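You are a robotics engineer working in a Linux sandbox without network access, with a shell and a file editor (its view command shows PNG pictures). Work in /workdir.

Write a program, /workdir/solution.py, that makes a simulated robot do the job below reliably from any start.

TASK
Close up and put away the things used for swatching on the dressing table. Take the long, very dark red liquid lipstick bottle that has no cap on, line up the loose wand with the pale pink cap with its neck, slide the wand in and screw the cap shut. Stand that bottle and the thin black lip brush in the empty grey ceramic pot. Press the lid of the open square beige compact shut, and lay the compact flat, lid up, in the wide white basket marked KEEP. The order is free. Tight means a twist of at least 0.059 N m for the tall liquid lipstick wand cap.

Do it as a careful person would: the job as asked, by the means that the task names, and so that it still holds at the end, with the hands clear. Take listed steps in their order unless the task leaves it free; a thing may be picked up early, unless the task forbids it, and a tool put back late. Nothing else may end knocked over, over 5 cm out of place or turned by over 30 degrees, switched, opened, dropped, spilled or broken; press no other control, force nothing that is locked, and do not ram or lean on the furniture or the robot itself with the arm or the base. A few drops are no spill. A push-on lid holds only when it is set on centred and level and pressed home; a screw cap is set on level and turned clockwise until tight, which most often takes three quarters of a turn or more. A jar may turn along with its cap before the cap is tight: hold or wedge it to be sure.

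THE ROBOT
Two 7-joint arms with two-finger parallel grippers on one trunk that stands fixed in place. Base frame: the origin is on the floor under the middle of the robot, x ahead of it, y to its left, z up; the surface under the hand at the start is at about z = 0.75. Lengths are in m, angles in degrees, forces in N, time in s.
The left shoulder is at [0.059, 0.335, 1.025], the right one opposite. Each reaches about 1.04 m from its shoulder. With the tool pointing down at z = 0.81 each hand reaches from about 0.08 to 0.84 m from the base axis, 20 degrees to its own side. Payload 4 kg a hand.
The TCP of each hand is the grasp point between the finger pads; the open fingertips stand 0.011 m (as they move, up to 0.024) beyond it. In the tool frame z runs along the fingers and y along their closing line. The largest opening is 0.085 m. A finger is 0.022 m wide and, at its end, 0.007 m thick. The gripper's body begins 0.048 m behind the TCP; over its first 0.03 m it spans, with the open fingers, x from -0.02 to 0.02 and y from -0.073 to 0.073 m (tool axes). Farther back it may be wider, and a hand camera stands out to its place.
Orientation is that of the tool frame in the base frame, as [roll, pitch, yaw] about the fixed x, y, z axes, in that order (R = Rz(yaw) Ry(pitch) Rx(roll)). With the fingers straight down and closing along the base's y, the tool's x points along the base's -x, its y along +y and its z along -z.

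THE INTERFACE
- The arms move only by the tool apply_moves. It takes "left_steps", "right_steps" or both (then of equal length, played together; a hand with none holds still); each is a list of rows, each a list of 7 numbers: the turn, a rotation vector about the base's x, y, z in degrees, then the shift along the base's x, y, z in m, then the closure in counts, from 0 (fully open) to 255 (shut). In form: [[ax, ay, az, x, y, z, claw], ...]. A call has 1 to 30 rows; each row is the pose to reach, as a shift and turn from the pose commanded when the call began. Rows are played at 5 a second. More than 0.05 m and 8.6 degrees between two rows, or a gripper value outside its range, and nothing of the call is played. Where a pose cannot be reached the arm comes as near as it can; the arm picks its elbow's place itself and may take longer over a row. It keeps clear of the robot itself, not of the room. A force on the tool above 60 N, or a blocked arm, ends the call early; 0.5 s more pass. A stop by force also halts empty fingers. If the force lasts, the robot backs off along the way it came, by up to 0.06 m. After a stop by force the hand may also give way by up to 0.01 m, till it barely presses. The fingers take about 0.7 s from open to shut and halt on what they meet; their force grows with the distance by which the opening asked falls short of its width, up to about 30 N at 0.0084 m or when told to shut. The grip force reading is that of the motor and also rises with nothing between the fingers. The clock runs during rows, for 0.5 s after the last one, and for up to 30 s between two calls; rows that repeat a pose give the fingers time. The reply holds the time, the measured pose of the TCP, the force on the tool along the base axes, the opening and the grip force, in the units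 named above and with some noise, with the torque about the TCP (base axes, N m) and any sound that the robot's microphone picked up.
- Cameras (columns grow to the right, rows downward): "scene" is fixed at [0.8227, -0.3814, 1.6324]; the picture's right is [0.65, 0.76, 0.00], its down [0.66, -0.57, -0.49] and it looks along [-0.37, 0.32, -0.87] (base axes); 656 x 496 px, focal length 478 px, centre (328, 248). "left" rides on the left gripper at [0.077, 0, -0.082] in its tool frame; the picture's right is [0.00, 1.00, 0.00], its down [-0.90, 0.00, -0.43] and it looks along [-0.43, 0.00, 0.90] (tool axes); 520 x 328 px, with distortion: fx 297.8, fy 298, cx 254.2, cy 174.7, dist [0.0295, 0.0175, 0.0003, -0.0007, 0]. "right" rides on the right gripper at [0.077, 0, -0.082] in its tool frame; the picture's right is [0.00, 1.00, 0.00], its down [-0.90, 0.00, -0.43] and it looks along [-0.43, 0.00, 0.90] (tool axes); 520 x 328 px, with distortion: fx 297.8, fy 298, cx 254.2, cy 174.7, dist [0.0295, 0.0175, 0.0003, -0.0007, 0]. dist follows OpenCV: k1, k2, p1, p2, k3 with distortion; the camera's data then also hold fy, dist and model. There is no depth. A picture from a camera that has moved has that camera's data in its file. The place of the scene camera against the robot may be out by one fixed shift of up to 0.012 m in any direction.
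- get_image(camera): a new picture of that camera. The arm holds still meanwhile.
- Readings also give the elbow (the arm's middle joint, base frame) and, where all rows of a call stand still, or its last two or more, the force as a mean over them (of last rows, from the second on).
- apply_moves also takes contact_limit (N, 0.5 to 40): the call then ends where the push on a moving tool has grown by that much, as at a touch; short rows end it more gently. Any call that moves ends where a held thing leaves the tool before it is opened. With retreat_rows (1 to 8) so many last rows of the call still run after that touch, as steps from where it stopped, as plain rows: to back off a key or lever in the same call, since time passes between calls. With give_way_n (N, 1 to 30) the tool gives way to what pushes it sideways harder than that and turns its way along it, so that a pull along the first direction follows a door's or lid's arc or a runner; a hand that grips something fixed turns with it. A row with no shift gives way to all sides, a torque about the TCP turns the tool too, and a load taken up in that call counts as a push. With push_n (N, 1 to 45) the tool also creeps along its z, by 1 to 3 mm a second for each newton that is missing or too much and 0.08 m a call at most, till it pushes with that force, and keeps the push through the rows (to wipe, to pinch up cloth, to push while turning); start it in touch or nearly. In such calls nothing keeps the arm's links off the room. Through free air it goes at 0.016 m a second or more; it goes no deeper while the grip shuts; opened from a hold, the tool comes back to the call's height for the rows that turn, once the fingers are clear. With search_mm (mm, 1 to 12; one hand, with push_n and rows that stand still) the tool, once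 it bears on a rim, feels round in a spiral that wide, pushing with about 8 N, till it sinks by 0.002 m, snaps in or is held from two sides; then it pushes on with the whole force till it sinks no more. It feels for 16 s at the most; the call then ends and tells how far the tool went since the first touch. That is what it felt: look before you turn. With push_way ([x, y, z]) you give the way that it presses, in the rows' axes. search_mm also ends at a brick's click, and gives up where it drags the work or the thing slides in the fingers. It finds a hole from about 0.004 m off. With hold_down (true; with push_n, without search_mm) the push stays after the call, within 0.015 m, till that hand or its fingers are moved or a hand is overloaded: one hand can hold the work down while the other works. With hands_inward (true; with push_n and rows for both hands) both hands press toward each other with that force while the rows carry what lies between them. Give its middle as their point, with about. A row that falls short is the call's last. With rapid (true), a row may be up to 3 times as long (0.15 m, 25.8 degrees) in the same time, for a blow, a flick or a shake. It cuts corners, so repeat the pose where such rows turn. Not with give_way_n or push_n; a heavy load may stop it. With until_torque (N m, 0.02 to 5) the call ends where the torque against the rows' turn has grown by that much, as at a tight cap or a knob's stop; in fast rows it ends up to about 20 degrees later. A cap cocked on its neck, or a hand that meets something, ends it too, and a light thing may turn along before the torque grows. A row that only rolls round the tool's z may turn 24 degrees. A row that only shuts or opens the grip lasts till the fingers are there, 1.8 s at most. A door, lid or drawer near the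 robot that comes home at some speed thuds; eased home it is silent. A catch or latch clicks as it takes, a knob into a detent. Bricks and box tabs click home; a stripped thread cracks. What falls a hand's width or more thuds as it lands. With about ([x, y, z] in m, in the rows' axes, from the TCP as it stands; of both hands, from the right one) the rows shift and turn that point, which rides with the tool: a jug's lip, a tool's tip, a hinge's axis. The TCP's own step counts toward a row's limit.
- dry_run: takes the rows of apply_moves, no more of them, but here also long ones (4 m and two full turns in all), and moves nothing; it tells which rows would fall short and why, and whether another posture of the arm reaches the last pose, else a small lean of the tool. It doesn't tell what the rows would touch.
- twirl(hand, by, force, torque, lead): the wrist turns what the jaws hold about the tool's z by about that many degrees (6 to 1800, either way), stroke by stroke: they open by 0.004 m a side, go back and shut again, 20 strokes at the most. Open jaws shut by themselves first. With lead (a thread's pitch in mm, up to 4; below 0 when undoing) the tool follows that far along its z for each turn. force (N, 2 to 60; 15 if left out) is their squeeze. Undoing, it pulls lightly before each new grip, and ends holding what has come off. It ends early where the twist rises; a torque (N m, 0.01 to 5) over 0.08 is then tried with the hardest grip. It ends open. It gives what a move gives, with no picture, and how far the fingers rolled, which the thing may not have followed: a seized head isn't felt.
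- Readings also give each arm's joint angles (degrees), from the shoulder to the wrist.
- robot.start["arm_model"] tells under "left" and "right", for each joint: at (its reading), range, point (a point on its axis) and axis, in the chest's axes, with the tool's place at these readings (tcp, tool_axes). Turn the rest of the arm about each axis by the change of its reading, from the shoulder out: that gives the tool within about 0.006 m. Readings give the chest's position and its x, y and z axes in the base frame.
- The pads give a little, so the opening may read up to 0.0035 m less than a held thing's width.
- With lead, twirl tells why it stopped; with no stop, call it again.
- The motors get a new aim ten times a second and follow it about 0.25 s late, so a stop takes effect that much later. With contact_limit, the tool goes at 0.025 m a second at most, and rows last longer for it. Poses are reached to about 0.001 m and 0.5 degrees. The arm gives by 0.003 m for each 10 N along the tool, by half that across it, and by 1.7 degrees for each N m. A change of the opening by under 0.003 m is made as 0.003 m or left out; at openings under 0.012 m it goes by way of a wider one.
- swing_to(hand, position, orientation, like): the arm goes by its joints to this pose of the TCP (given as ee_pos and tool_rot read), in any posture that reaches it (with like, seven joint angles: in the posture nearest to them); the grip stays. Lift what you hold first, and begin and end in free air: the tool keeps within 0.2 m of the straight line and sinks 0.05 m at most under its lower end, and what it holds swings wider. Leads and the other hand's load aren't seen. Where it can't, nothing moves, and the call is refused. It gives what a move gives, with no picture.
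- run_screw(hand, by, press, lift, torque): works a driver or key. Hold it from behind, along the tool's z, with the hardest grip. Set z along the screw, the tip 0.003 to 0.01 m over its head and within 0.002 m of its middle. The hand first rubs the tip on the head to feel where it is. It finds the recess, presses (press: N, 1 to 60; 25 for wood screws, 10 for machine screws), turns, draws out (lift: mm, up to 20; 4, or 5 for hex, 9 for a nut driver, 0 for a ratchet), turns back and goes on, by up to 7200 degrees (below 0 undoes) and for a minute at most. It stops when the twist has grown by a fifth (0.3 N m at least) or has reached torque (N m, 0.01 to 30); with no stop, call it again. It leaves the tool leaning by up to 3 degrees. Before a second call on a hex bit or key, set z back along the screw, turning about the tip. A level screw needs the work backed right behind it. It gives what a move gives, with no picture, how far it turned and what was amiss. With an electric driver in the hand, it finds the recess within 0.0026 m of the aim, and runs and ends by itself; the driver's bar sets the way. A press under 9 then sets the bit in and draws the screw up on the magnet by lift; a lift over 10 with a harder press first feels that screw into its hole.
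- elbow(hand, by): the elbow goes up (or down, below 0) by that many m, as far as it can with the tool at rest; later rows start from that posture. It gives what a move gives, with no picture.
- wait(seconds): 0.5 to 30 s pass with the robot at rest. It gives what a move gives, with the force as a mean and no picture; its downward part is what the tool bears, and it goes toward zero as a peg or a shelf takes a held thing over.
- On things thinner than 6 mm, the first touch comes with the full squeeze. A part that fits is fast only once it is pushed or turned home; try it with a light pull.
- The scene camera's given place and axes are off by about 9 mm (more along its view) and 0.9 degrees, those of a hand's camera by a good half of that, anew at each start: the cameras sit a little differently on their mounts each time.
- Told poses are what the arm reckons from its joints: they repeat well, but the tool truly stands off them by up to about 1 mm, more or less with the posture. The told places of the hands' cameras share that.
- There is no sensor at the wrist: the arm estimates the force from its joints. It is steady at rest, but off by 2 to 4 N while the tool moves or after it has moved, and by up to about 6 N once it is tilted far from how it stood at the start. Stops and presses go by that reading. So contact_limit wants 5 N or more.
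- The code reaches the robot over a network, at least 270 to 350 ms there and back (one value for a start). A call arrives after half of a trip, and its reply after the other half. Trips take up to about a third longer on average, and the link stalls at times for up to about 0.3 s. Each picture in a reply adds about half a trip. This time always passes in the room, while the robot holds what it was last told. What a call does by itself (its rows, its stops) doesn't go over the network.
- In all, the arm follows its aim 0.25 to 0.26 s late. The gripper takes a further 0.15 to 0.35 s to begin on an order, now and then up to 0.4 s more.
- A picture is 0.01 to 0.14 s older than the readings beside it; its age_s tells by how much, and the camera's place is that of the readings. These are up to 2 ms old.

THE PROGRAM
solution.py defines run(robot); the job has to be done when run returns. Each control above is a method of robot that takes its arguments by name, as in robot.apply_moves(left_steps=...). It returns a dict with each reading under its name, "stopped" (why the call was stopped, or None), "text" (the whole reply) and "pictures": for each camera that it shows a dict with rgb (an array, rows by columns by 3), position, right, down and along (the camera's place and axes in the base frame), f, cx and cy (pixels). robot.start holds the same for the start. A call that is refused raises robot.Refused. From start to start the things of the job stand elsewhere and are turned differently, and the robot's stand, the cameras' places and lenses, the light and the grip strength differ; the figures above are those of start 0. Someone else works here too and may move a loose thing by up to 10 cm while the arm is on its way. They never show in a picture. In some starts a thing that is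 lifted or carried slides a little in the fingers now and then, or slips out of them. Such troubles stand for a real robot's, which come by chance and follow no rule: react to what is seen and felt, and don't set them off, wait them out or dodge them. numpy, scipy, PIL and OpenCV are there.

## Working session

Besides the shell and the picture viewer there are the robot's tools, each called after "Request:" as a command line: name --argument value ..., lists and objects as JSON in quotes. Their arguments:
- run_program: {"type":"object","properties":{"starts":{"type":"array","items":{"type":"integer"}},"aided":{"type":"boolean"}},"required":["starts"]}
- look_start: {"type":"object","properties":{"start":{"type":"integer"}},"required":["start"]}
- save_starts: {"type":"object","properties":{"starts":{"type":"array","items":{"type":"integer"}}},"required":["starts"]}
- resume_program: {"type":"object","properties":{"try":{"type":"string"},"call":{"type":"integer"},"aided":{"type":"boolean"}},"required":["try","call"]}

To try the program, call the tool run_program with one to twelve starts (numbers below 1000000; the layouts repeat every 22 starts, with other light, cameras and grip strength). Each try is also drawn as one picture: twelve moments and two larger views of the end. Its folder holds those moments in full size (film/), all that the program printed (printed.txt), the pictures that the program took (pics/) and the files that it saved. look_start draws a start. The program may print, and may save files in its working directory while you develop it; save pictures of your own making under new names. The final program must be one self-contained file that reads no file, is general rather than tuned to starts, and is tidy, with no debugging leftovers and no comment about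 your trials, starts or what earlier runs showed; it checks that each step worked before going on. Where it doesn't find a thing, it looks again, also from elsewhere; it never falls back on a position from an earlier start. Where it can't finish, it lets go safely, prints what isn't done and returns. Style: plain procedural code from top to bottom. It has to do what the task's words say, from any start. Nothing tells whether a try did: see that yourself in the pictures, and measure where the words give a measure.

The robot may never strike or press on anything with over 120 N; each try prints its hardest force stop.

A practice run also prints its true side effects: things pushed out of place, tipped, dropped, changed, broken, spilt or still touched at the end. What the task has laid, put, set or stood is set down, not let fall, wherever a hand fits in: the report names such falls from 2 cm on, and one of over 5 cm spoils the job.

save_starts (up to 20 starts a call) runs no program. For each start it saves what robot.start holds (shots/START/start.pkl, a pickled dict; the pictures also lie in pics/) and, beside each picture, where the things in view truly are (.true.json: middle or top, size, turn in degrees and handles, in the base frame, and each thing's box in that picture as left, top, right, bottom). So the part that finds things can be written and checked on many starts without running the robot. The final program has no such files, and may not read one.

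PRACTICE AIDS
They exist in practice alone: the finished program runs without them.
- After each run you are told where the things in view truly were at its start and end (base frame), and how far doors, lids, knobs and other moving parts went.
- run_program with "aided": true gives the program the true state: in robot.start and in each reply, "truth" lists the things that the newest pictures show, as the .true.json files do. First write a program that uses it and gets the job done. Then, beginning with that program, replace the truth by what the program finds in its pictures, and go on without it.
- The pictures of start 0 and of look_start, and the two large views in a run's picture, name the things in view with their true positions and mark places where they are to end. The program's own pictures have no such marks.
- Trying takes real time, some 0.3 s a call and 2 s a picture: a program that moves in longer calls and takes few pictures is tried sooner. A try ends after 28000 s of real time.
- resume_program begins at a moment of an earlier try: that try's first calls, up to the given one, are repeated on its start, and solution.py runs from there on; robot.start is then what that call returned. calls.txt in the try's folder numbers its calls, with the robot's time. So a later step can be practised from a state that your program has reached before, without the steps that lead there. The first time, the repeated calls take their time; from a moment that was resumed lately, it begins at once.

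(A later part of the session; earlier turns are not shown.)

```bash
cd /workdir; mkdir -p dev; cat > dev/common.py <<'E'
import json,pickle,numpy as np,cv2
def load(s):
    return pickle.load(open(f'/workdir/shots/{s}/start.pkl','rb'))
def truth(s):
    T={}
    for c in ('left','right','scene'):
        for t in json.load(open(f'/workdir/shots/{s}/pics/000_{c}.true.json'))['things']:
            T[t['name']+('_goal' if 'top' in t else '')]=t
    return T
E
cat > dev/tab.py <<'E'
from common import *
for s in range(24):
    T=truth(s); d=load(s)
    print('==',s, d['left_ee_pos'],d['right_ee_pos'],d['chest position'], d['pictures']['scene']['position'])
    for n in ['tall liquid lipstick','tall liquid lipstick wand cap','lip brush','brush pot','blush compact','blush compact lid','keep basket']:
        t=T.get(n)
        if t is None: print('   MISSING',n); continue
        print('  ',n,{k:v for k,v in t.items() if k not in('name','box','foot_top_z','shut_open','moves')})
    if s<3: print(list(T))
E
cd dev; python3 tab.py
python3 - <<'E'
from common import *
for g in range(4):
    ims=[]
    for s in range(g*6,g*6+6):
        im=load(s)['pictures']['scene']['rgb'][:,:,::-1].copy()
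        cv2.putText(im,str(s),(5,25),0,0.9,(0,255,255),2); ims.append(im)
    cv2.imwrite(f'/workdir/dev/m{g}.png',np.vstack([np.hstack(ims[:3]),np.hstack(ims[3:])]))
E
```

```text
== 0 [0.4886, 0.2373, 1.0239] [0.5123, -0.1818, 0.9874] [-0.0001, 0.0, 1.025] [ 0.8227 -0.3814  1.6324]
   tall liquid lipstick {'centre': [0.434, 0.1, 0.758], 'size': [0.017, 0.017, 0.092], 'yaw': -90.0, 'tilt': 90}
   tall liquid lipstick wand cap {'centre': [0.485, 0.24, 0.758], 'size': [0.017, 0.017, 0.094], 'yaw': -90.0, 'tilt': 90}
   lip brush {'centre': [0.403, -0.23, 0.753], 'size': [0.007, 0.007, 0.148], 'yaw': -90.0, 'tilt': 90}
   brush pot {'centre': [0.732, -0.295, 0.792], 'size': [0.066, 0.066, 0.085], 'yaw': 94.0, 'tilt': 0}
   blush compact {'centre': [0.553, 0.01, 0.754], 'size': [0.068, 0.068, 0.009], 'yaw': -78.0, 'tilt': 0}
   blush compact lid {'centre': [0.584, 0.017, 0.793], 'handles': [[0.578, 0.015, 0.826]], 'axis': [-0.21, 0.98, 0.0], 'pivot': [0.586, 0.017, 0.759], 'now': 80.0}
   keep basket {'centre': [0.698, 0.1, 0.778], 'size': [0.256, 0.176, 0.056], 'yaw': -90.0, 'tilt': 0, 'handles': [[0.698, 0.225, 0.804], [0.698, -0.025, 0.804]]}
['lip brush', 'brush pot_goal', 'tall liquid lipstick', 'blush compact lid', 'blush compact', 'keep basket_goal', 'tall liquid lipstick wand cap', 'brush pot', 'cooler door', 'round liquid lipstick', 'round liquid lipstick wand cap', 'keep basket', 'lipstick carton flap', 'lipstick carton', 'clear-topped lipstick cap']
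== 1 [0.4737, 0.2661, 1.0834] [0.5149, -0.1753, 0.9867] [-0.0002, -0.0002, 1.0247] [0.9105 0.2924 1.5207]
   tall liquid lipstick {'centre': [0.384, 0.1, 0.758], 'size': [0.017, 0.017, 0.092], 'yaw': -90.0, 'tilt': 90}
   tall liquid lipstick wand cap {'centre': [0.435, 0.24, 0.758], 'size': [0.017, 0.017, 0.094], 'yaw': -90.0, 'tilt': 90}
   lip brush {'centre': [0.353, -0.23, 0.753], 'size': [0.007, 0.007, 0.148], 'yaw': -90.0, 'tilt': 90}
   brush pot {'centre': [0.682, -0.093, 0.792], 'size': [0.066, 0.066, 0.085], 'yaw': 76.0, 'tilt': 0}
   blush compact {'centre': [0.362, 0.02, 0.754], 'size': [0.068, 0.068, 0.009], 'yaw': 147.0, 'tilt': 0}
   blush compact lid {'centre': [0.345, -0.006, 0.793], 'handles': [[0.348, -0.001, 0.826]], 'axis': [0.84, -0.54, 0.0], 'pivot': [0.344, -0.009, 0.759], 'now': 80.0}
   keep basket {'centre': [0.588, 0.097, 0.778], 'size': [0.256, 0.176, 0.056], 'yaw': -6.0, 'tilt': 0, 'handles': [[0.464, 0.109, 0.804], [0.712, 0.085, 0.804]]}
['lip brush', 'brush pot_goal', 'tall liquid lipstick', 'blush compact lid', 'blush compact', 'keep basket_goal', 'brush pot', 'cooler door', 'tall liquid lipstick wand cap', 'parcel scale tare button', 'keep basket', 'desk calendar', 'lipstick carton flap', 'round liquid lipstick', 'round liquid lipstick wand cap']
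== 2 [0.5045, 0.2017, 1.0025] [0.4847, -0.2459, 1.0519] [0.0, 0.0003, 1.0249] [ 0.7459 -0.7348  1.3573]
   tall liquid lipstick {'centre': [0.484, 0.1, 0.758], 'size': [0.017, 0.017, 0.092], 'yaw': -90.0, 'tilt': 90}
   tall liquid lipstick wand cap {'centre': [0.535, 0.24, 0.758], 'size': [0.017, 0.017, 0.094], 'yaw': -90.0, 'tilt': 90}
   lip brush {'centre': [0.453, -0.23, 0.753], 'size': [0.007, 0.007, 0.148], 'yaw': -90.0, 'tilt': 90}
   brush pot {'centre': [0.77, -0.283, 0.792], 'size': [0.066, 0.066, 0.085], 'yaw': -164.0, 'tilt': 0}
   blush compact {'centre': [0.566, -0.054, 0.754], 'size': [0.068, 0.068, 0.009], 'yaw': 2.0, 'tilt': 0}
   blush compact lid {'centre': [0.565, -0.023, 0.793], 'handles': [[0.565, -0.029, 0.826]], 'axis': [-1.0, -0.03, 0.0], 'pivot': [0.565, -0.02, 0.759], 'now': 80.0}
   keep basket {'centre': [0.748, 0.1, 0.778], 'size': [0.256, 0.176, 0.056], 'yaw': -90.0, 'tilt': 0, 'handles': [[0.748, 0.225, 0.804], [0.748, -0.025, 0.804]]}
['lip brush', 'brush pot_goal', 'tall liquid lipstick', 'blush compact lid', 'blush compact', 'keep basket_goal', 'tall liquid lipstick wand cap', 'keep basket', 'round liquid lipstick wand cap', 'round liquid lipstick', 'brush pot', 'lipstick carton flap', 'cooler door', 'lipstick carton', 'clear-topped lipstick cap']
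== 3 [0.4302, 0.1638, 1.0874] [0.4739, -0.266, 1.0009] [-0.0002, 0.0, 1.0247] [ 0.9163 -0.1101  1.5638]
   tall liquid lipstick {'centre': [0.434, 0.05, 0.758], 'size': [0.017, 0.017, 0.092], 'yaw': -90.0, 'tilt': 90}
   tall liquid lipstick wand cap {'centre': [0.485, 0.19, 0.758], 'size': [0.017, 0.017, 0.094], 'yaw': -90.0, 'tilt': 90}
   lip brush {'centre': [0.403, -0.28, 0.753], 'size': [0.007, 0.007, 0.148], 'yaw': -90.0, 'tilt': 90}
   brush pot {'centre': [0.618, -0.145, 0.792], 'size': [0.066, 0.066, 0.085], 'yaw': 164.0, 'tilt': 0}
   blush compact {'centre': [0.441, -0.059, 0.754], 'size': [0.068, 0.068, 0.009], 'yaw': -20.0, 'tilt': 0}
   blush compact lid {'centre': [0.452, -0.03, 0.793], 'handles': [[0.45, -0.035, 0.826]], 'axis': [-0.94, 0.34, 0.0], 'pivot': [0.453, -0.027, 0.759], 'now': 80.0}
   keep basket {'centre': [0.658, 0.045, 0.778], 'size': [0.256, 0.176, 0.056], 'yaw': 85.0, 'tilt': 0, 'handles': [[0.648, -0.08, 0.804], [0.668, 0.17, 0.804]]}
== 4 [0.5162, 0.1699, 1.0298] [0.4911, -0.2341, 0.9911] [-0.0, 0.0, 1.0248] [ 0.6288 -0.66    1.3522]
   tall liquid lipstick {'centre': [0.484, 0.15, 0.758], 'size': [0.017, 0.017, 0.092], 'yaw': -90.0, 'tilt': 90}
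   tall liquid lipstick wand cap {'centre': [0.535, 0.29, 0.758], 'size': [0.017, 0.017, 0.094], 'yaw': -90.0, 'tilt': 90}
   lip brush {'centre': [0.453, -0.18, 0.753], 'size': [0.007, 0.007, 0.148], 'yaw': -90.0, 'tilt': 90}
   brush pot {'centre': [0.798, -0.109, 0.792], 'size': [0.066, 0.066, 0.085], 'yaw': 162.0, 'tilt': 0}
   blush compact {'centre': [0.502, -0.065, 0.754], 'size': [0.068, 0.068, 0.009], 'yaw': -9.0, 'tilt': 0}
   blush compact lid {'centre': [0.507, -0.034, 0.793], 'handles': [[0.506, -0.04, 0.826]], 'axis': [-0.99, 0.16, 0.0], 'pivot': [0.507, -0.032, 0.759], 'now': 80.0}
   keep basket {'centre': [0.695, 0.093, 0.778], 'size': [0.256, 0.176, 0.056], 'yaw': -98.0, 'tilt': 0, 'handles': [[0.712, 0.217, 0.804], [0.678, -0.031, 0.804]]}
== 5 [0.4485, 0.102, 1.0647] [0.4554, -0.2972, 1.0595] [0.0001, -0.0001, 1.0247] [0.7845 0.3883 1.5565]
   tall liquid lipstick {'centre': [0.484, 0.05, 0.758], 'size': [0.017, 0.017, 0.092], 'yaw': -90.0, 'tilt': 90}
   tall liquid lipstick wand cap {'centre': [0.535, 0.19, 0.758], 'size': [0.017, 0.017, 0.094], 'yaw': -90.0, 'tilt': 90}
   lip brush {'centre': [0.453, -0.28, 0.753], 'size': [0.007, 0.007, 0.148], 'yaw': -90.0, 'tilt': 90}
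   brush pot {'centre': [0.788, -0.206, 0.792], 'size': [0.066, 0.066, 0.085], 'yaw': -114.0, 'tilt': 0}
   blush compact {'centre': [0.595, -0.202, 0.754], 'size': [0.068, 0.068, 0.009], 'yaw': 149.0, 'tilt': 0}
   blush compact lid {'centre': [0.579, -0.229, 0.793], 'handles': [[0.582, -0.224, 0.826]], 'axis': [0.86, -0.51, 0.0], 'pivot': [0.578, -0.231, 0.759], 'now': 80.0}
   keep basket {'centre': [0.695, -0.024, 0.778], 'size': [0.256, 0.176, 0.056], 'yaw': -12.0, 'tilt': 0, 'handles': [[0.573, 0.002, 0.804], [0.817, -0.05, 0.804]]}
== 6 [0.5376, 0.0797, 1.0031] [0.5071, -0.3688, 1.0027] [-0.0002, -0.0001, 1.0249] [0.9476 0.0442 1.6119]
   tall liquid lipstick {'centre': [0.484, 0.05, 0.758], 'size': [0.017, 0.017, 0.092], 'yaw': -90.0, 'tilt': 90}
   tall liquid lipstick wand cap {'centre': [0.535, 0.19, 0.758], 'size': [0.017, 0.017, 0.094], 'yaw': -90.0, 'tilt': 90}
   lip brush {'centre': [0.453, -0.28, 0.753], 'size': [0.007, 0.007, 0.148], 'yaw': -90.0, 'tilt': 90}
   brush pot {'centre': [0.737, -0.309, 0.792], 'size': [0.066, 0.066, 0.085], 'yaw': 148.0, 'tilt': 0}
   blush compact {'centre': [0.478, -0.115, 0.754], 'size': [0.068, 0.068, 0.009], 'yaw': -111.0, 'tilt': 0}
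   blush compact lid {'centre': [0.507, -0.126, 0.793], 'handles': [[0.502, -0.124, 0.826]], 'axis': [0.35, 0.94, 0.0], 'pivot': [0.51, -0.127, 0.759], 'now': 80.0}
   keep basket {'centre': [0.663, 0.018, 0.778], 'size': [0.256, 0.176, 0.056], 'yaw': 83.0, 'tilt': 0, 'handles': [[0.648, -0.106, 0.804], [0.678, 0.142, 0.804]]}
== 7 [0.5122, 0.1817, 1.0433] [0.49, -0.2352, 1.0642] [0.0001, 0.0, 1.0249] [0.8825 0.4753 1.4801]
   tall liquid lipstick {'centre': [0.484, 0.1, 0.758], 'size': [0.017, 0.017, 0.092], 'yaw': -90.0, 'tilt': 90}
   tall liquid lipstick wand cap {'centre': [0.535, 0.24, 0.758], 'size': [0.017, 0.017, 0.094], 'yaw': -90.0, 'tilt': 90}
   lip brush {'centre': [0.453, -0.23, 0.753], 'size': [0.007, 0.007, 0.148], 'yaw': -90.0, 'tilt': 90}
   brush pot {'centre': [0.698, -0.107, 0.792], 'size': [0.066, 0.066, 0.085], 'yaw': 155.0, 'tilt': 0}
   blush compact {'centre': [0.528, -0.04, 0.754], 'size': [0.068, 0.068, 0.009], 'yaw': -20.0, 'tilt': 0}
   blush compact lid {'centre': [0.538, -0.011, 0.793], 'handles': [[0.536, -0.016, 0.826]], 'axis': [-0.94, 0.33, 0.0], 'pivot': [0.539, -0.008, 0.759], 'now': 80.0}
   keep basket {'centre': [0.748, 0.1, 0.778], 'size': [0.256, 0.176, 0.056], 'yaw': -90.0, 'tilt': 0, 'handles': [[0.748, 0.225, 0.804], [0.748, -0.025, 0.804]]}
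== 8 [0.4424, 0.1262, 1.0779] [0.4128, -0.2027, 1.0894] [-0.0001, -0.0001, 1.0247] [0.721  0.972  1.5101]
   tall liquid lipstick {'centre': [0.384, 0.15, 0.758], 'size': [0.017, 0.017, 0.092], 'yaw': -90.0, 'tilt': 90}
   tall liquid lipstick wand cap {'centre': [0.435, 0.29, 0.758], 'size': [0.017, 0.017, 0.094], 'yaw': -90.0, 'tilt': 90}
   lip brush {'centre': [0.353, -0.18, 0.753], 'size': [0.007, 0.007, 0.148], 'yaw': -90.0, 'tilt': 90}
   brush pot {'centre': [0.7, -0.098, 0.792], 'size': [0.066, 0.066, 0.085], 'yaw': -92.0, 'tilt': 0}
   blush compact {'centre': [0.474, -0.208, 0.754], 'size': [0.068, 0.068, 0.009], 'yaw': -7.0, 'tilt': 0}
   blush compact lid {'centre': [0.478, -0.177, 0.793], 'handles': [[0.477, -0.183, 0.826]], 'axis': [-0.99, 0.12, 0.0], 'pivot': [0.478, -0.174, 0.759], 'now': 80.0}
   keep basket {'centre': [0.601, 0.103, 0.778], 'size': [0.256, 0.176, 0.056], 'yaw': 112.0, 'tilt': 0, 'handles': [[0.647, -0.013, 0.804], [0.555, 0.219, 0.804]]}
== 9 [0.4876, 0.2394, 1.0556] [0.5169, -0.1677, 1.0355] [-0.0002, 0.0001, 1.0247] [0.7937 0.3417 1.5339]
   tall liquid lipstick {'centre': [0.384, 0.1, 0.758], 'size': [0.017, 0.017, 0.092], 'yaw': -90.0, 'tilt': 90}
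   tall liquid lipstick wand cap {'centre': [0.435, 0.24, 0.758], 'size': [0.017, 0.017, 0.094], 'yaw': -90.0, 'tilt': 90}
   lip brush {'centre': [0.353, -0.23, 0.753], 'size': [0.007, 0.007, 0.148], 'yaw': -90.0, 'tilt': 90}
   brush pot {'centre': [0.598, -0.114, 0.792], 'size': [0.066, 0.066, 0.085], 'yaw': -7.0, 'tilt': 0}
   blush compact {'centre': [0.341, -0.02, 0.754], 'size': [0.068, 0.068, 0.009], 'yaw': -117.0, 'tilt': 0}
   blush compact lid {'centre': [0.369, -0.034, 0.793], 'handles': [[0.364, -0.032, 0.826]], 'axis': [0.46, 0.89, 0.0], 'pivot': [0.371, -0.036, 0.759], 'now': 80.0}
   keep basket {'centre': [0.648, 0.1, 0.778], 'size': [0.256, 0.176, 0.056], 'yaw': -90.0, 'tilt': 0, 'handles': [[0.648, 0.225, 0.804], [0.648, -0.025, 0.804]]}
== 10 [0.5309, 0.1148, 0.9841] [0.4635, -0.2847, 1.0886] [0.0001, -0.0002, 1.0248] [ 0.8424 -0.4181  1.5505]
   tall liquid lipstick {'centre': [0.434, 0.1, 0.758], 'size': [0.017, 0.017, 0.092], 'yaw': -90.0, 'tilt': 90}
   tall liquid lipstick wand cap {'centre': [0.485, 0.24, 0.758], 'size': [0.017, 0.017, 0.094], 'yaw': -90.0, 'tilt': 90}
   lip brush {'centre': [0.403, -0.23, 0.753], 'size': [0.007, 0.007, 0.148], 'yaw': -90.0, 'tilt': 90}
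   brush pot {'centre': [0.689, -0.26, 0.792], 'size': [0.066, 0.066, 0.085], 'yaw': -101.0, 'tilt': 0}
   blush compact {'centre': [0.388, -0.083, 0.754], 'size': [0.068, 0.068, 0.009], 'yaw': -39.0, 'tilt': 0}
   blush compact lid {'centre': [0.408, -0.059, 0.793], 'handles': [[0.404, -0.063, 0.826]], 'axis': [-0.78, 0.63, 0.0], 'pivot': [0.409, -0.057, 0.759], 'now': 80.0}
   keep basket {'centre': [0.643, 0.119, 0.778], 'size': [0.256, 0.176, 0.056], 'yaw': -178.0, 'tilt': 0, 'handles': [[0.768, 0.123, 0.804], [0.518, 0.115, 0.804]]}
== 11 [0.5221, 0.1519, 0.9858] [0.4171, -0.1937, 1.0892] [-0.0001, 0.0001, 1.0248] [ 0.218  -0.7256  1.3468]
   tall liquid lipstick {'centre': [0.384, 0.1, 0.758], 'size': [0.017, 0.017, 0.092], 'yaw': -90.0, 'tilt': 90}
   tall liquid lipstick wand cap {'centre': [0.435, 0.24, 0.758], 'size': [0.017, 0.017, 0.094], 'yaw': -90.0, 'tilt': 90}
   lip brush {'centre': [0.353, -0.23, 0.753], 'size': [0.007, 0.007, 0.148], 'yaw': -90.0, 'tilt': 90}
   brush pot {'centre': [0.57, -0.304, 0.792], 'size': [0.066, 0.066, 0.085], 'yaw': -48.0, 'tilt': 0}
   blush compact {'centre': [0.342, 0.02, 0.754], 'size': [0.068, 0.068, 0.009], 'yaw': 87.0, 'tilt': 0}
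   blush compact lid {'centre': [0.311, 0.022, 0.793], 'handles': [[0.317, 0.021, 0.826]], 'axis': [-0.05, -1.0, 0.0], 'pivot': [0.308, 0.022, 0.759], 'now': 80.0}
   keep basket {'centre': [0.64, 0.05, 0.778], 'size': [0.256, 0.176, 0.056], 'yaw': -89.0, 'tilt': 0, 'handles': [[0.637, 0.175, 0.804], [0.643, -0.075, 0.804]]}
== 12 [0.4973, 0.2194, 1.0597] [0.5077, -0.1929, 1.0165] [0.0, -0.0001, 1.0249] [ 0.8883 -0.1328  1.5931]
   tall liquid lipstick {'centre': [0.384, 0.15, 0.758], 'size': [0.017, 0.017, 0.092], 'yaw': -90.0, 'tilt': 90}
   tall liquid lipstick wand cap {'centre': [0.435, 0.29, 0.758], 'size': [0.017, 0.017, 0.094], 'yaw': -90.0, 'tilt': 90}
   lip brush {'centre': [0.353, -0.18, 0.753], 'size': [0.007, 0.007, 0.148], 'yaw': -90.0, 'tilt': 90}
   brush pot {'centre': [0.708, -0.121, 0.792], 'size': [0.066, 0.066, 0.085], 'yaw': 70.0, 'tilt': 0}
   blush compact {'centre': [0.458, -0.075, 0.754], 'size': [0.068, 0.068, 0.009], 'yaw': 134.0, 'tilt': 0}
   blush compact lid {'centre': [0.435, -0.097, 0.793], 'handles': [[0.44, -0.093, 0.826]], 'axis': [0.69, -0.72, 0.0], 'pivot': [0.434, -0.099, 0.759], 'now': 80.0}
   keep basket {'centre': [0.6, 0.115, 0.778], 'size': [0.256, 0.176, 0.056], 'yaw': 8.0, 'tilt': 0, 'handles': [[0.476, 0.099, 0.804], [0.724, 0.131, 0.804]]}
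== 13 [0.4484, 0.103, 1.0449] [0.4569, -0.2951, 1.0699] [0.0, 0.0001, 1.0248] [ 0.826  -0.3682  1.5374]
   tall liquid lipstick {'centre': [0.434, 0.05, 0.758], 'size': [0.017, 0.017, 0.092], 'yaw': -90.0, 'tilt': 90}
   tall liquid lipstick wand cap {'centre': [0.485, 0.19, 0.758], 'size': [0.017, 0.017, 0.094], 'yaw': -90.0, 'tilt': 90}
   lip brush {'centre': [0.403, -0.28, 0.753], 'size': [0.007, 0.007, 0.148], 'yaw': -90.0, 'tilt': 90}
   brush pot {'centre': [0.621, -0.237, 0.792], 'size': [0.066, 0.066, 0.085], 'yaw': -11.0, 'tilt': 0}
   blush compact {'centre': [0.49, -0.059, 0.754], 'size': [0.068, 0.068, 0.009], 'yaw': -121.0, 'tilt': 0}
   blush compact lid {'centre': [0.517, -0.075, 0.793], 'handles': [[0.512, -0.072, 0.826]], 'axis': [0.52, 0.86, 0.0], 'pivot': [0.519, -0.077, 0.759], 'now': 80.0}
   keep basket {'centre': [0.651, 0.025, 0.778], 'size': [0.256, 0.176, 0.056], 'yaw': 83.0, 'tilt': 0, 'handles': [[0.636, -0.099, 0.804], [0.666, 0.149, 0.804]]}
== 14 [0.4589, 0.0316, 0.9945] [0.4861, -0.3618, 1.0749] [0.0001, 0.0, 1.0246] [0.7621 0.4227 1.5319]
   tall liquid lipstick {'centre': [0.434, 0.05, 0.758], 'size': [0.017, 0.017, 0.092], 'yaw': -90.0, 'tilt': 90}
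   tall liquid lipstick wand cap {'centre': [0.485, 0.19, 0.758], 'size': [0.017, 0.017, 0.094], 'yaw': -90.0, 'tilt': 90}
   lip brush {'centre': [0.403, -0.28, 0.753], 'size': [0.007, 0.007, 0.148], 'yaw': -90.0, 'tilt': 90}
   brush pot {'centre': [0.702, -0.358, 0.792], 'size': [0.066, 0.066, 0.085], 'yaw': -115.0, 'tilt': 0}
   blush compact {'centre': [0.497, -0.192, 0.754], 'size': [0.068, 0.068, 0.009], 'yaw': 63.0, 'tilt': 0}
   blush compact lid {'centre': [0.469, -0.178, 0.793], 'handles': [[0.474, -0.18, 0.826]], 'axis': [-0.46, -0.89, 0.0], 'pivot': [0.467, -0.177, 0.759], 'now': 80.0}
   keep basket {'centre': [0.698, 0.05, 0.778], 'size': [0.256, 0.176, 0.056], 'yaw': -90.0, 'tilt': 0, 'handles': [[0.698, 0.175, 0.804], [0.698, -0.075, 0.804]]}
== 15 [0.4347, 0.149, 1.0581] [0.4951, -0.224, 1.048] [0.0, 0.0002, 1.0248] [ 0.9352 -0.0542  1.5975]
   tall liquid lipstick {'centre': [0.434, 0.1, 0.758], 'size': [0.017, 0.017, 0.092], 'yaw': -90.0, 'tilt': 90}
   tall liquid lipstick wand cap {'centre': [0.485, 0.24, 0.758], 'size': [0.017, 0.017, 0.094], 'yaw': -90.0, 'tilt': 90}
   lip brush {'centre': [0.403, -0.23, 0.753], 'size': [0.007, 0.007, 0.148], 'yaw': -90.0, 'tilt': 90}
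   brush pot {'centre': [0.689, -0.232, 0.792], 'size': [0.066, 0.066, 0.085], 'yaw': -140.0, 'tilt': 0}
   blush compact {'centre': [0.479, -0.012, 0.754], 'size': [0.068, 0.068, 0.009], 'yaw': 36.0, 'tilt': 0}
   blush compact lid {'centre': [0.461, 0.013, 0.793], 'handles': [[0.464, 0.008, 0.826]], 'axis': [-0.81, -0.58, 0.0], 'pivot': [0.459, 0.016, 0.759], 'now': 80.0}
   keep basket {'centre': [0.698, 0.1, 0.778], 'size': [0.256, 0.176, 0.056], 'yaw': -90.0, 'tilt': 0, 'handles': [[0.698, 0.225, 0.804], [0.698, -0.025, 0.804]]}
== 16 [0.4429, 0.1238, 1.0648] [0.4681, -0.275, 1.052] [0.0001, 0.0, 1.0248] [0.0903 0.899  1.4896]
   tall liquid lipstick {'centre': [0.384, 0.05, 0.758], 'size': [0.017, 0.017, 0.092], 'yaw': -90.0, 'tilt': 90}
   tall liquid lipstick wand cap {'centre': [0.435, 0.19, 0.758], 'size': [0.017, 0.017, 0.094], 'yaw': -90.0, 'tilt': 90}
   lip brush {'centre': [0.353, -0.28, 0.753], 'size': [0.007, 0.007, 0.148], 'yaw': -90.0, 'tilt': 90}
   brush pot {'centre': [0.624, -0.283, 0.792], 'size': [0.066, 0.066, 0.085], 'yaw': -102.0, 'tilt': 0}
   blush compact {'centre': [0.557, -0.138, 0.754], 'size': [0.068, 0.068, 0.009], 'yaw': -87.0, 'tilt': 0}
   blush compact lid {'centre': [0.588, -0.136, 0.793], 'handles': [[0.582, -0.137, 0.826]], 'axis': [-0.06, 1.0, 0.0], 'pivot': [0.591, -0.136, 0.759], 'now': 80.0}
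   keep basket {'centre': [0.648, 0.05, 0.778], 'size': [0.256, 0.176, 0.056], 'yaw': -90.0, 'tilt': 0, 'handles': [[0.648, 0.175, 0.804], [0.648, -0.075, 0.804]]}
== 17 [0.5068, 0.1947, 1.0378] [0.5293, -0.2687, 1.0001] [-0.0001, 0.0001, 1.0249] [0.9527 0.0437 1.5368]
   tall liquid lipstick {'centre': [0.434, 0.05, 0.758], 'size': [0.017, 0.017, 0.092], 'yaw': -90.0, 'tilt': 90}
   tall liquid lipstick wand cap {'centre': [0.485, 0.19, 0.758], 'size': [0.017, 0.017, 0.094], 'yaw': -90.0, 'tilt': 90}
   lip brush {'centre': [0.403, -0.28, 0.753], 'size': [0.007, 0.007, 0.148], 'yaw': -90.0, 'tilt': 90}
   brush pot {'centre': [0.647, -0.215, 0.792], 'size': [0.066, 0.066, 0.085], 'yaw': -167.0, 'tilt': 0}
   blush compact {'centre': [0.378, -0.008, 0.754], 'size': [0.068, 0.068, 0.009], 'yaw': 1.0, 'tilt': 0}
   blush compact lid {'centre': [0.378, 0.023, 0.793], 'handles': [[0.378, 0.017, 0.826]], 'axis': [-1.0, -0.01, 0.0], 'pivot': [0.378, 0.026, 0.759], 'now': 80.0}
   keep basket {'centre': [0.654, 0.015, 0.778], 'size': [0.256, 0.176, 0.056], 'yaw': -71.0, 'tilt': 0, 'handles': [[0.613, 0.133, 0.804], [0.695, -0.103, 0.804]]}
== 18 [0.5081, 0.1937, 1.0481] [0.4338, -0.1526, 1.0505] [0.0001, -0.0, 1.0249] [0.7295 0.6654 1.4255]
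   tall liquid lipstick {'centre': [0.484, 0.15, 0.758], 'size': [0.017, 0.017, 0.092], 'yaw': -90.0, 'tilt': 90}
   tall liquid lipstick wand cap {'centre': [0.535, 0.29, 0.758], 'size': [0.017, 0.017, 0.094], 'yaw': -90.0, 'tilt': 90}
   lip brush {'centre': [0.453, -0.18, 0.753], 'size': [0.007, 0.007, 0.148], 'yaw': -90.0, 'tilt': 90}
   brush pot {'centre': [0.745, -0.066, 0.792], 'size': [0.066, 0.066, 0.085], 'yaw': -172.0, 'tilt': 0}
   blush compact {'centre': [0.649, -0.124, 0.754], 'size': [0.068, 0.068, 0.009], 'yaw': 118.0, 'tilt': 0}
   blush compact lid {'centre': [0.621, -0.139, 0.793], 'handles': [[0.627, -0.136, 0.826]], 'axis': [0.47, -0.88, 0.0], 'pivot': [0.619, -0.14, 0.759], 'now': 80.0}
   keep basket {'centre': [0.738, 0.139, 0.778], 'size': [0.256, 0.176, 0.056], 'yaw': 82.0, 'tilt': 0, 'handles': [[0.721, 0.015, 0.804], [0.755, 0.263, 0.804]]}
== 19 [0.4471, 0.309, 1.0916] [0.5076, -0.1958, 0.9866] [-0.0, 0.0, 1.0247] [0.9577 0.4494 1.4624]
   tall liquid lipstick {'centre': [0.434, 0.15, 0.758], 'size': [0.017, 0.017, 0.092], 'yaw': -90.0, 'tilt': 90}
   tall liquid lipstick wand cap {'centre': [0.485, 0.29, 0.758], 'size': [0.017, 0.017, 0.094], 'yaw': -90.0, 'tilt': 90}
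   lip brush {'centre': [0.403, -0.18, 0.753], 'size': [0.007, 0.007, 0.148], 'yaw': -90.0, 'tilt': 90}
   brush pot {'centre': [0.71, -0.157, 0.792], 'size': [0.066, 0.066, 0.085], 'yaw': -65.0, 'tilt': 0}
   blush compact {'centre': [0.401, 0.066, 0.754], 'size': [0.068, 0.068, 0.009], 'yaw': -94.0, 'tilt': 0}
   blush compact lid {'centre': [0.432, 0.064, 0.793], 'handles': [[0.426, 0.064, 0.826]], 'axis': [0.06, 1.0, 0.0], 'pivot': [0.435, 0.064, 0.759], 'now': 80.0}
   MISSING keep basket
== 20 [0.5232, 0.1461, 1.0037] [0.5081, -0.1917, 1.0184] [-0.0001, 0.0001, 1.0248] [0.9621 0.2038 1.5331]
   tall liquid lipstick {'centre': [0.434, 0.15, 0.758], 'size': [0.017, 0.017, 0.092], 'yaw': -90.0, 'tilt': 90}
   tall liquid lipstick wand cap {'centre': [0.485, 0.29, 0.758], 'size': [0.017, 0.017, 0.094], 'yaw': -90.0, 'tilt': 90}
   lip brush {'centre': [0.403, -0.18, 0.753], 'size': [0.007, 0.007, 0.148], 'yaw': -90.0, 'tilt': 90}
   brush pot {'centre': [0.611, -0.177, 0.792], 'size': [0.066, 0.066, 0.085], 'yaw': -124.0, 'tilt': 0}
   blush compact {'centre': [0.449, -0.081, 0.754], 'size': [0.068, 0.068, 0.009], 'yaw': 132.0, 'tilt': 0}
   blush compact lid {'centre': [0.426, -0.102, 0.793], 'handles': [[0.43, -0.098, 0.826]], 'axis': [0.67, -0.74, 0.0], 'pivot': [0.424, -0.104, 0.759], 'now': 80.0}
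   keep basket {'centre': [0.674, 0.05, 0.778], 'size': [0.256, 0.176, 0.056], 'yaw': 100.0, 'tilt': 0, 'handles': [[0.695, -0.073, 0.804], [0.653, 0.173, 0.804]]}
== 21 [0.4315, 0.1588, 1.0785] [0.5155, -0.263, 0.9838] [-0.0, 0.0001, 1.0249] [0.7258 0.5412 1.4764]
   tall liquid lipstick {'centre': [0.484, 0.1, 0.758], 'size': [0.017, 0.017, 0.092], 'yaw': -90.0, 'tilt': 90}
   tall liquid lipstick wand cap {'centre': [0.535, 0.24, 0.758], 'size': [0.017, 0.017, 0.094], 'yaw': -90.0, 'tilt': 90}
   lip brush {'centre': [0.453, -0.23, 0.753], 'size': [0.007, 0.007, 0.148], 'yaw': -90.0, 'tilt': 90}
   brush pot {'centre': [0.786, -0.14, 0.792], 'size': [0.066, 0.066, 0.085], 'yaw': 155.0, 'tilt': 0}
   blush compact {'centre': [0.544, -0.169, 0.754], 'size': [0.068, 0.068, 0.009], 'yaw': -86.0, 'tilt': 0}
   blush compact lid {'centre': [0.575, -0.167, 0.793], 'handles': [[0.569, -0.167, 0.826]], 'axis': [-0.07, 1.0, 0.0], 'pivot': [0.578, -0.167, 0.759], 'now': 80.0}
   keep basket {'centre': [0.696, 0.066, 0.778], 'size': [0.256, 0.176, 0.056], 'yaw': 105.0, 'tilt': 0, 'handles': [[0.728, -0.055, 0.804], [0.664, 0.187, 0.804]]}
== 22 [0.4332, 0.1537, 1.068] [0.4894, -0.2377, 1.0455] [-0.0002, -0.0001, 1.0248] [0.9531 0.0719 1.6284]
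   tall liquid lipstick {'centre': [0.434, 0.1, 0.758], 'size': [0.017, 0.017, 0.092], 'yaw': -90.0, 'tilt': 90}
   tall liquid lipstick wand cap {'centre': [0.485, 0.24, 0.758], 'size': [0.017, 0.017, 0.094], 'yaw': -90.0, 'tilt': 90}
   lip brush {'centre': [0.403, -0.23, 0.753], 'size': [0.007, 0.007, 0.148], 'yaw': -90.0, 'tilt': 90}
   brush pot {'centre': [0.732, -0.295, 0.792], 'size': [0.066, 0.066, 0.085], 'yaw': 94.0, 'tilt': 0}
   blush compact {'centre': [0.553, 0.01, 0.754], 'size': [0.068, 0.068, 0.009], 'yaw': -78.0, 'tilt': 0}
   blush compact lid {'centre': [0.584, 0.016, 0.793], 'handles': [[0.578, 0.015, 0.826]], 'axis': [-0.21, 0.98, 0.0], 'pivot': [0.586, 0.017, 0.759], 'now': 80.0}
   keep basket {'centre': [0.698, 0.1, 0.778], 'size': [0.256, 0.176, 0.056], 'yaw': -90.0, 'tilt': 0, 'handles': [[0.698, 0.225, 0.804], [0.698, -0.025, 0.804]]}
== 23 [0.4897, 0.2358, 0.997] [0.4919, -0.2316, 1.0243] [-0.0001, 0.0002, 1.0247] [0.447  0.6668 1.4051]
   tall liquid lipstick {'centre': [0.384, 0.1, 0.758], 'size': [0.017, 0.017, 0.092], 'yaw': -90.0, 'tilt': 90}
   tall liquid lipstick wand cap {'centre': [0.435, 0.24, 0.758], 'size': [0.017, 0.017, 0.094], 'yaw': -90.0, 'tilt': 90}
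   lip brush {'centre': [0.353, -0.23, 0.753], 'size': [0.007, 0.007, 0.148], 'yaw': -90.0, 'tilt': 90}
   brush pot {'centre': [0.682, -0.093, 0.792], 'size': [0.066, 0.066, 0.085], 'yaw': 76.0, 'tilt': 0}
   blush compact {'centre': [0.362, 0.02, 0.754], 'size': [0.068, 0.068, 0.009], 'yaw': 147.0, 'tilt': 0}
   blush compact lid {'centre': [0.345, -0.006, 0.793], 'handles': [[0.348, -0.001, 0.826]], 'axis': [0.84, -0.54, 0.0], 'pivot': [0.344, -0.009, 0.759], 'now': 80.0}
   keep basket {'centre': [0.588, 0.097, 0.778], 'size': [0.256, 0.176, 0.056], 'yaw': -6.0, 'tilt': 0, 'handles': [[0.464, 0.109, 0.804], [0.712, 0.085, 0.804]]}
```

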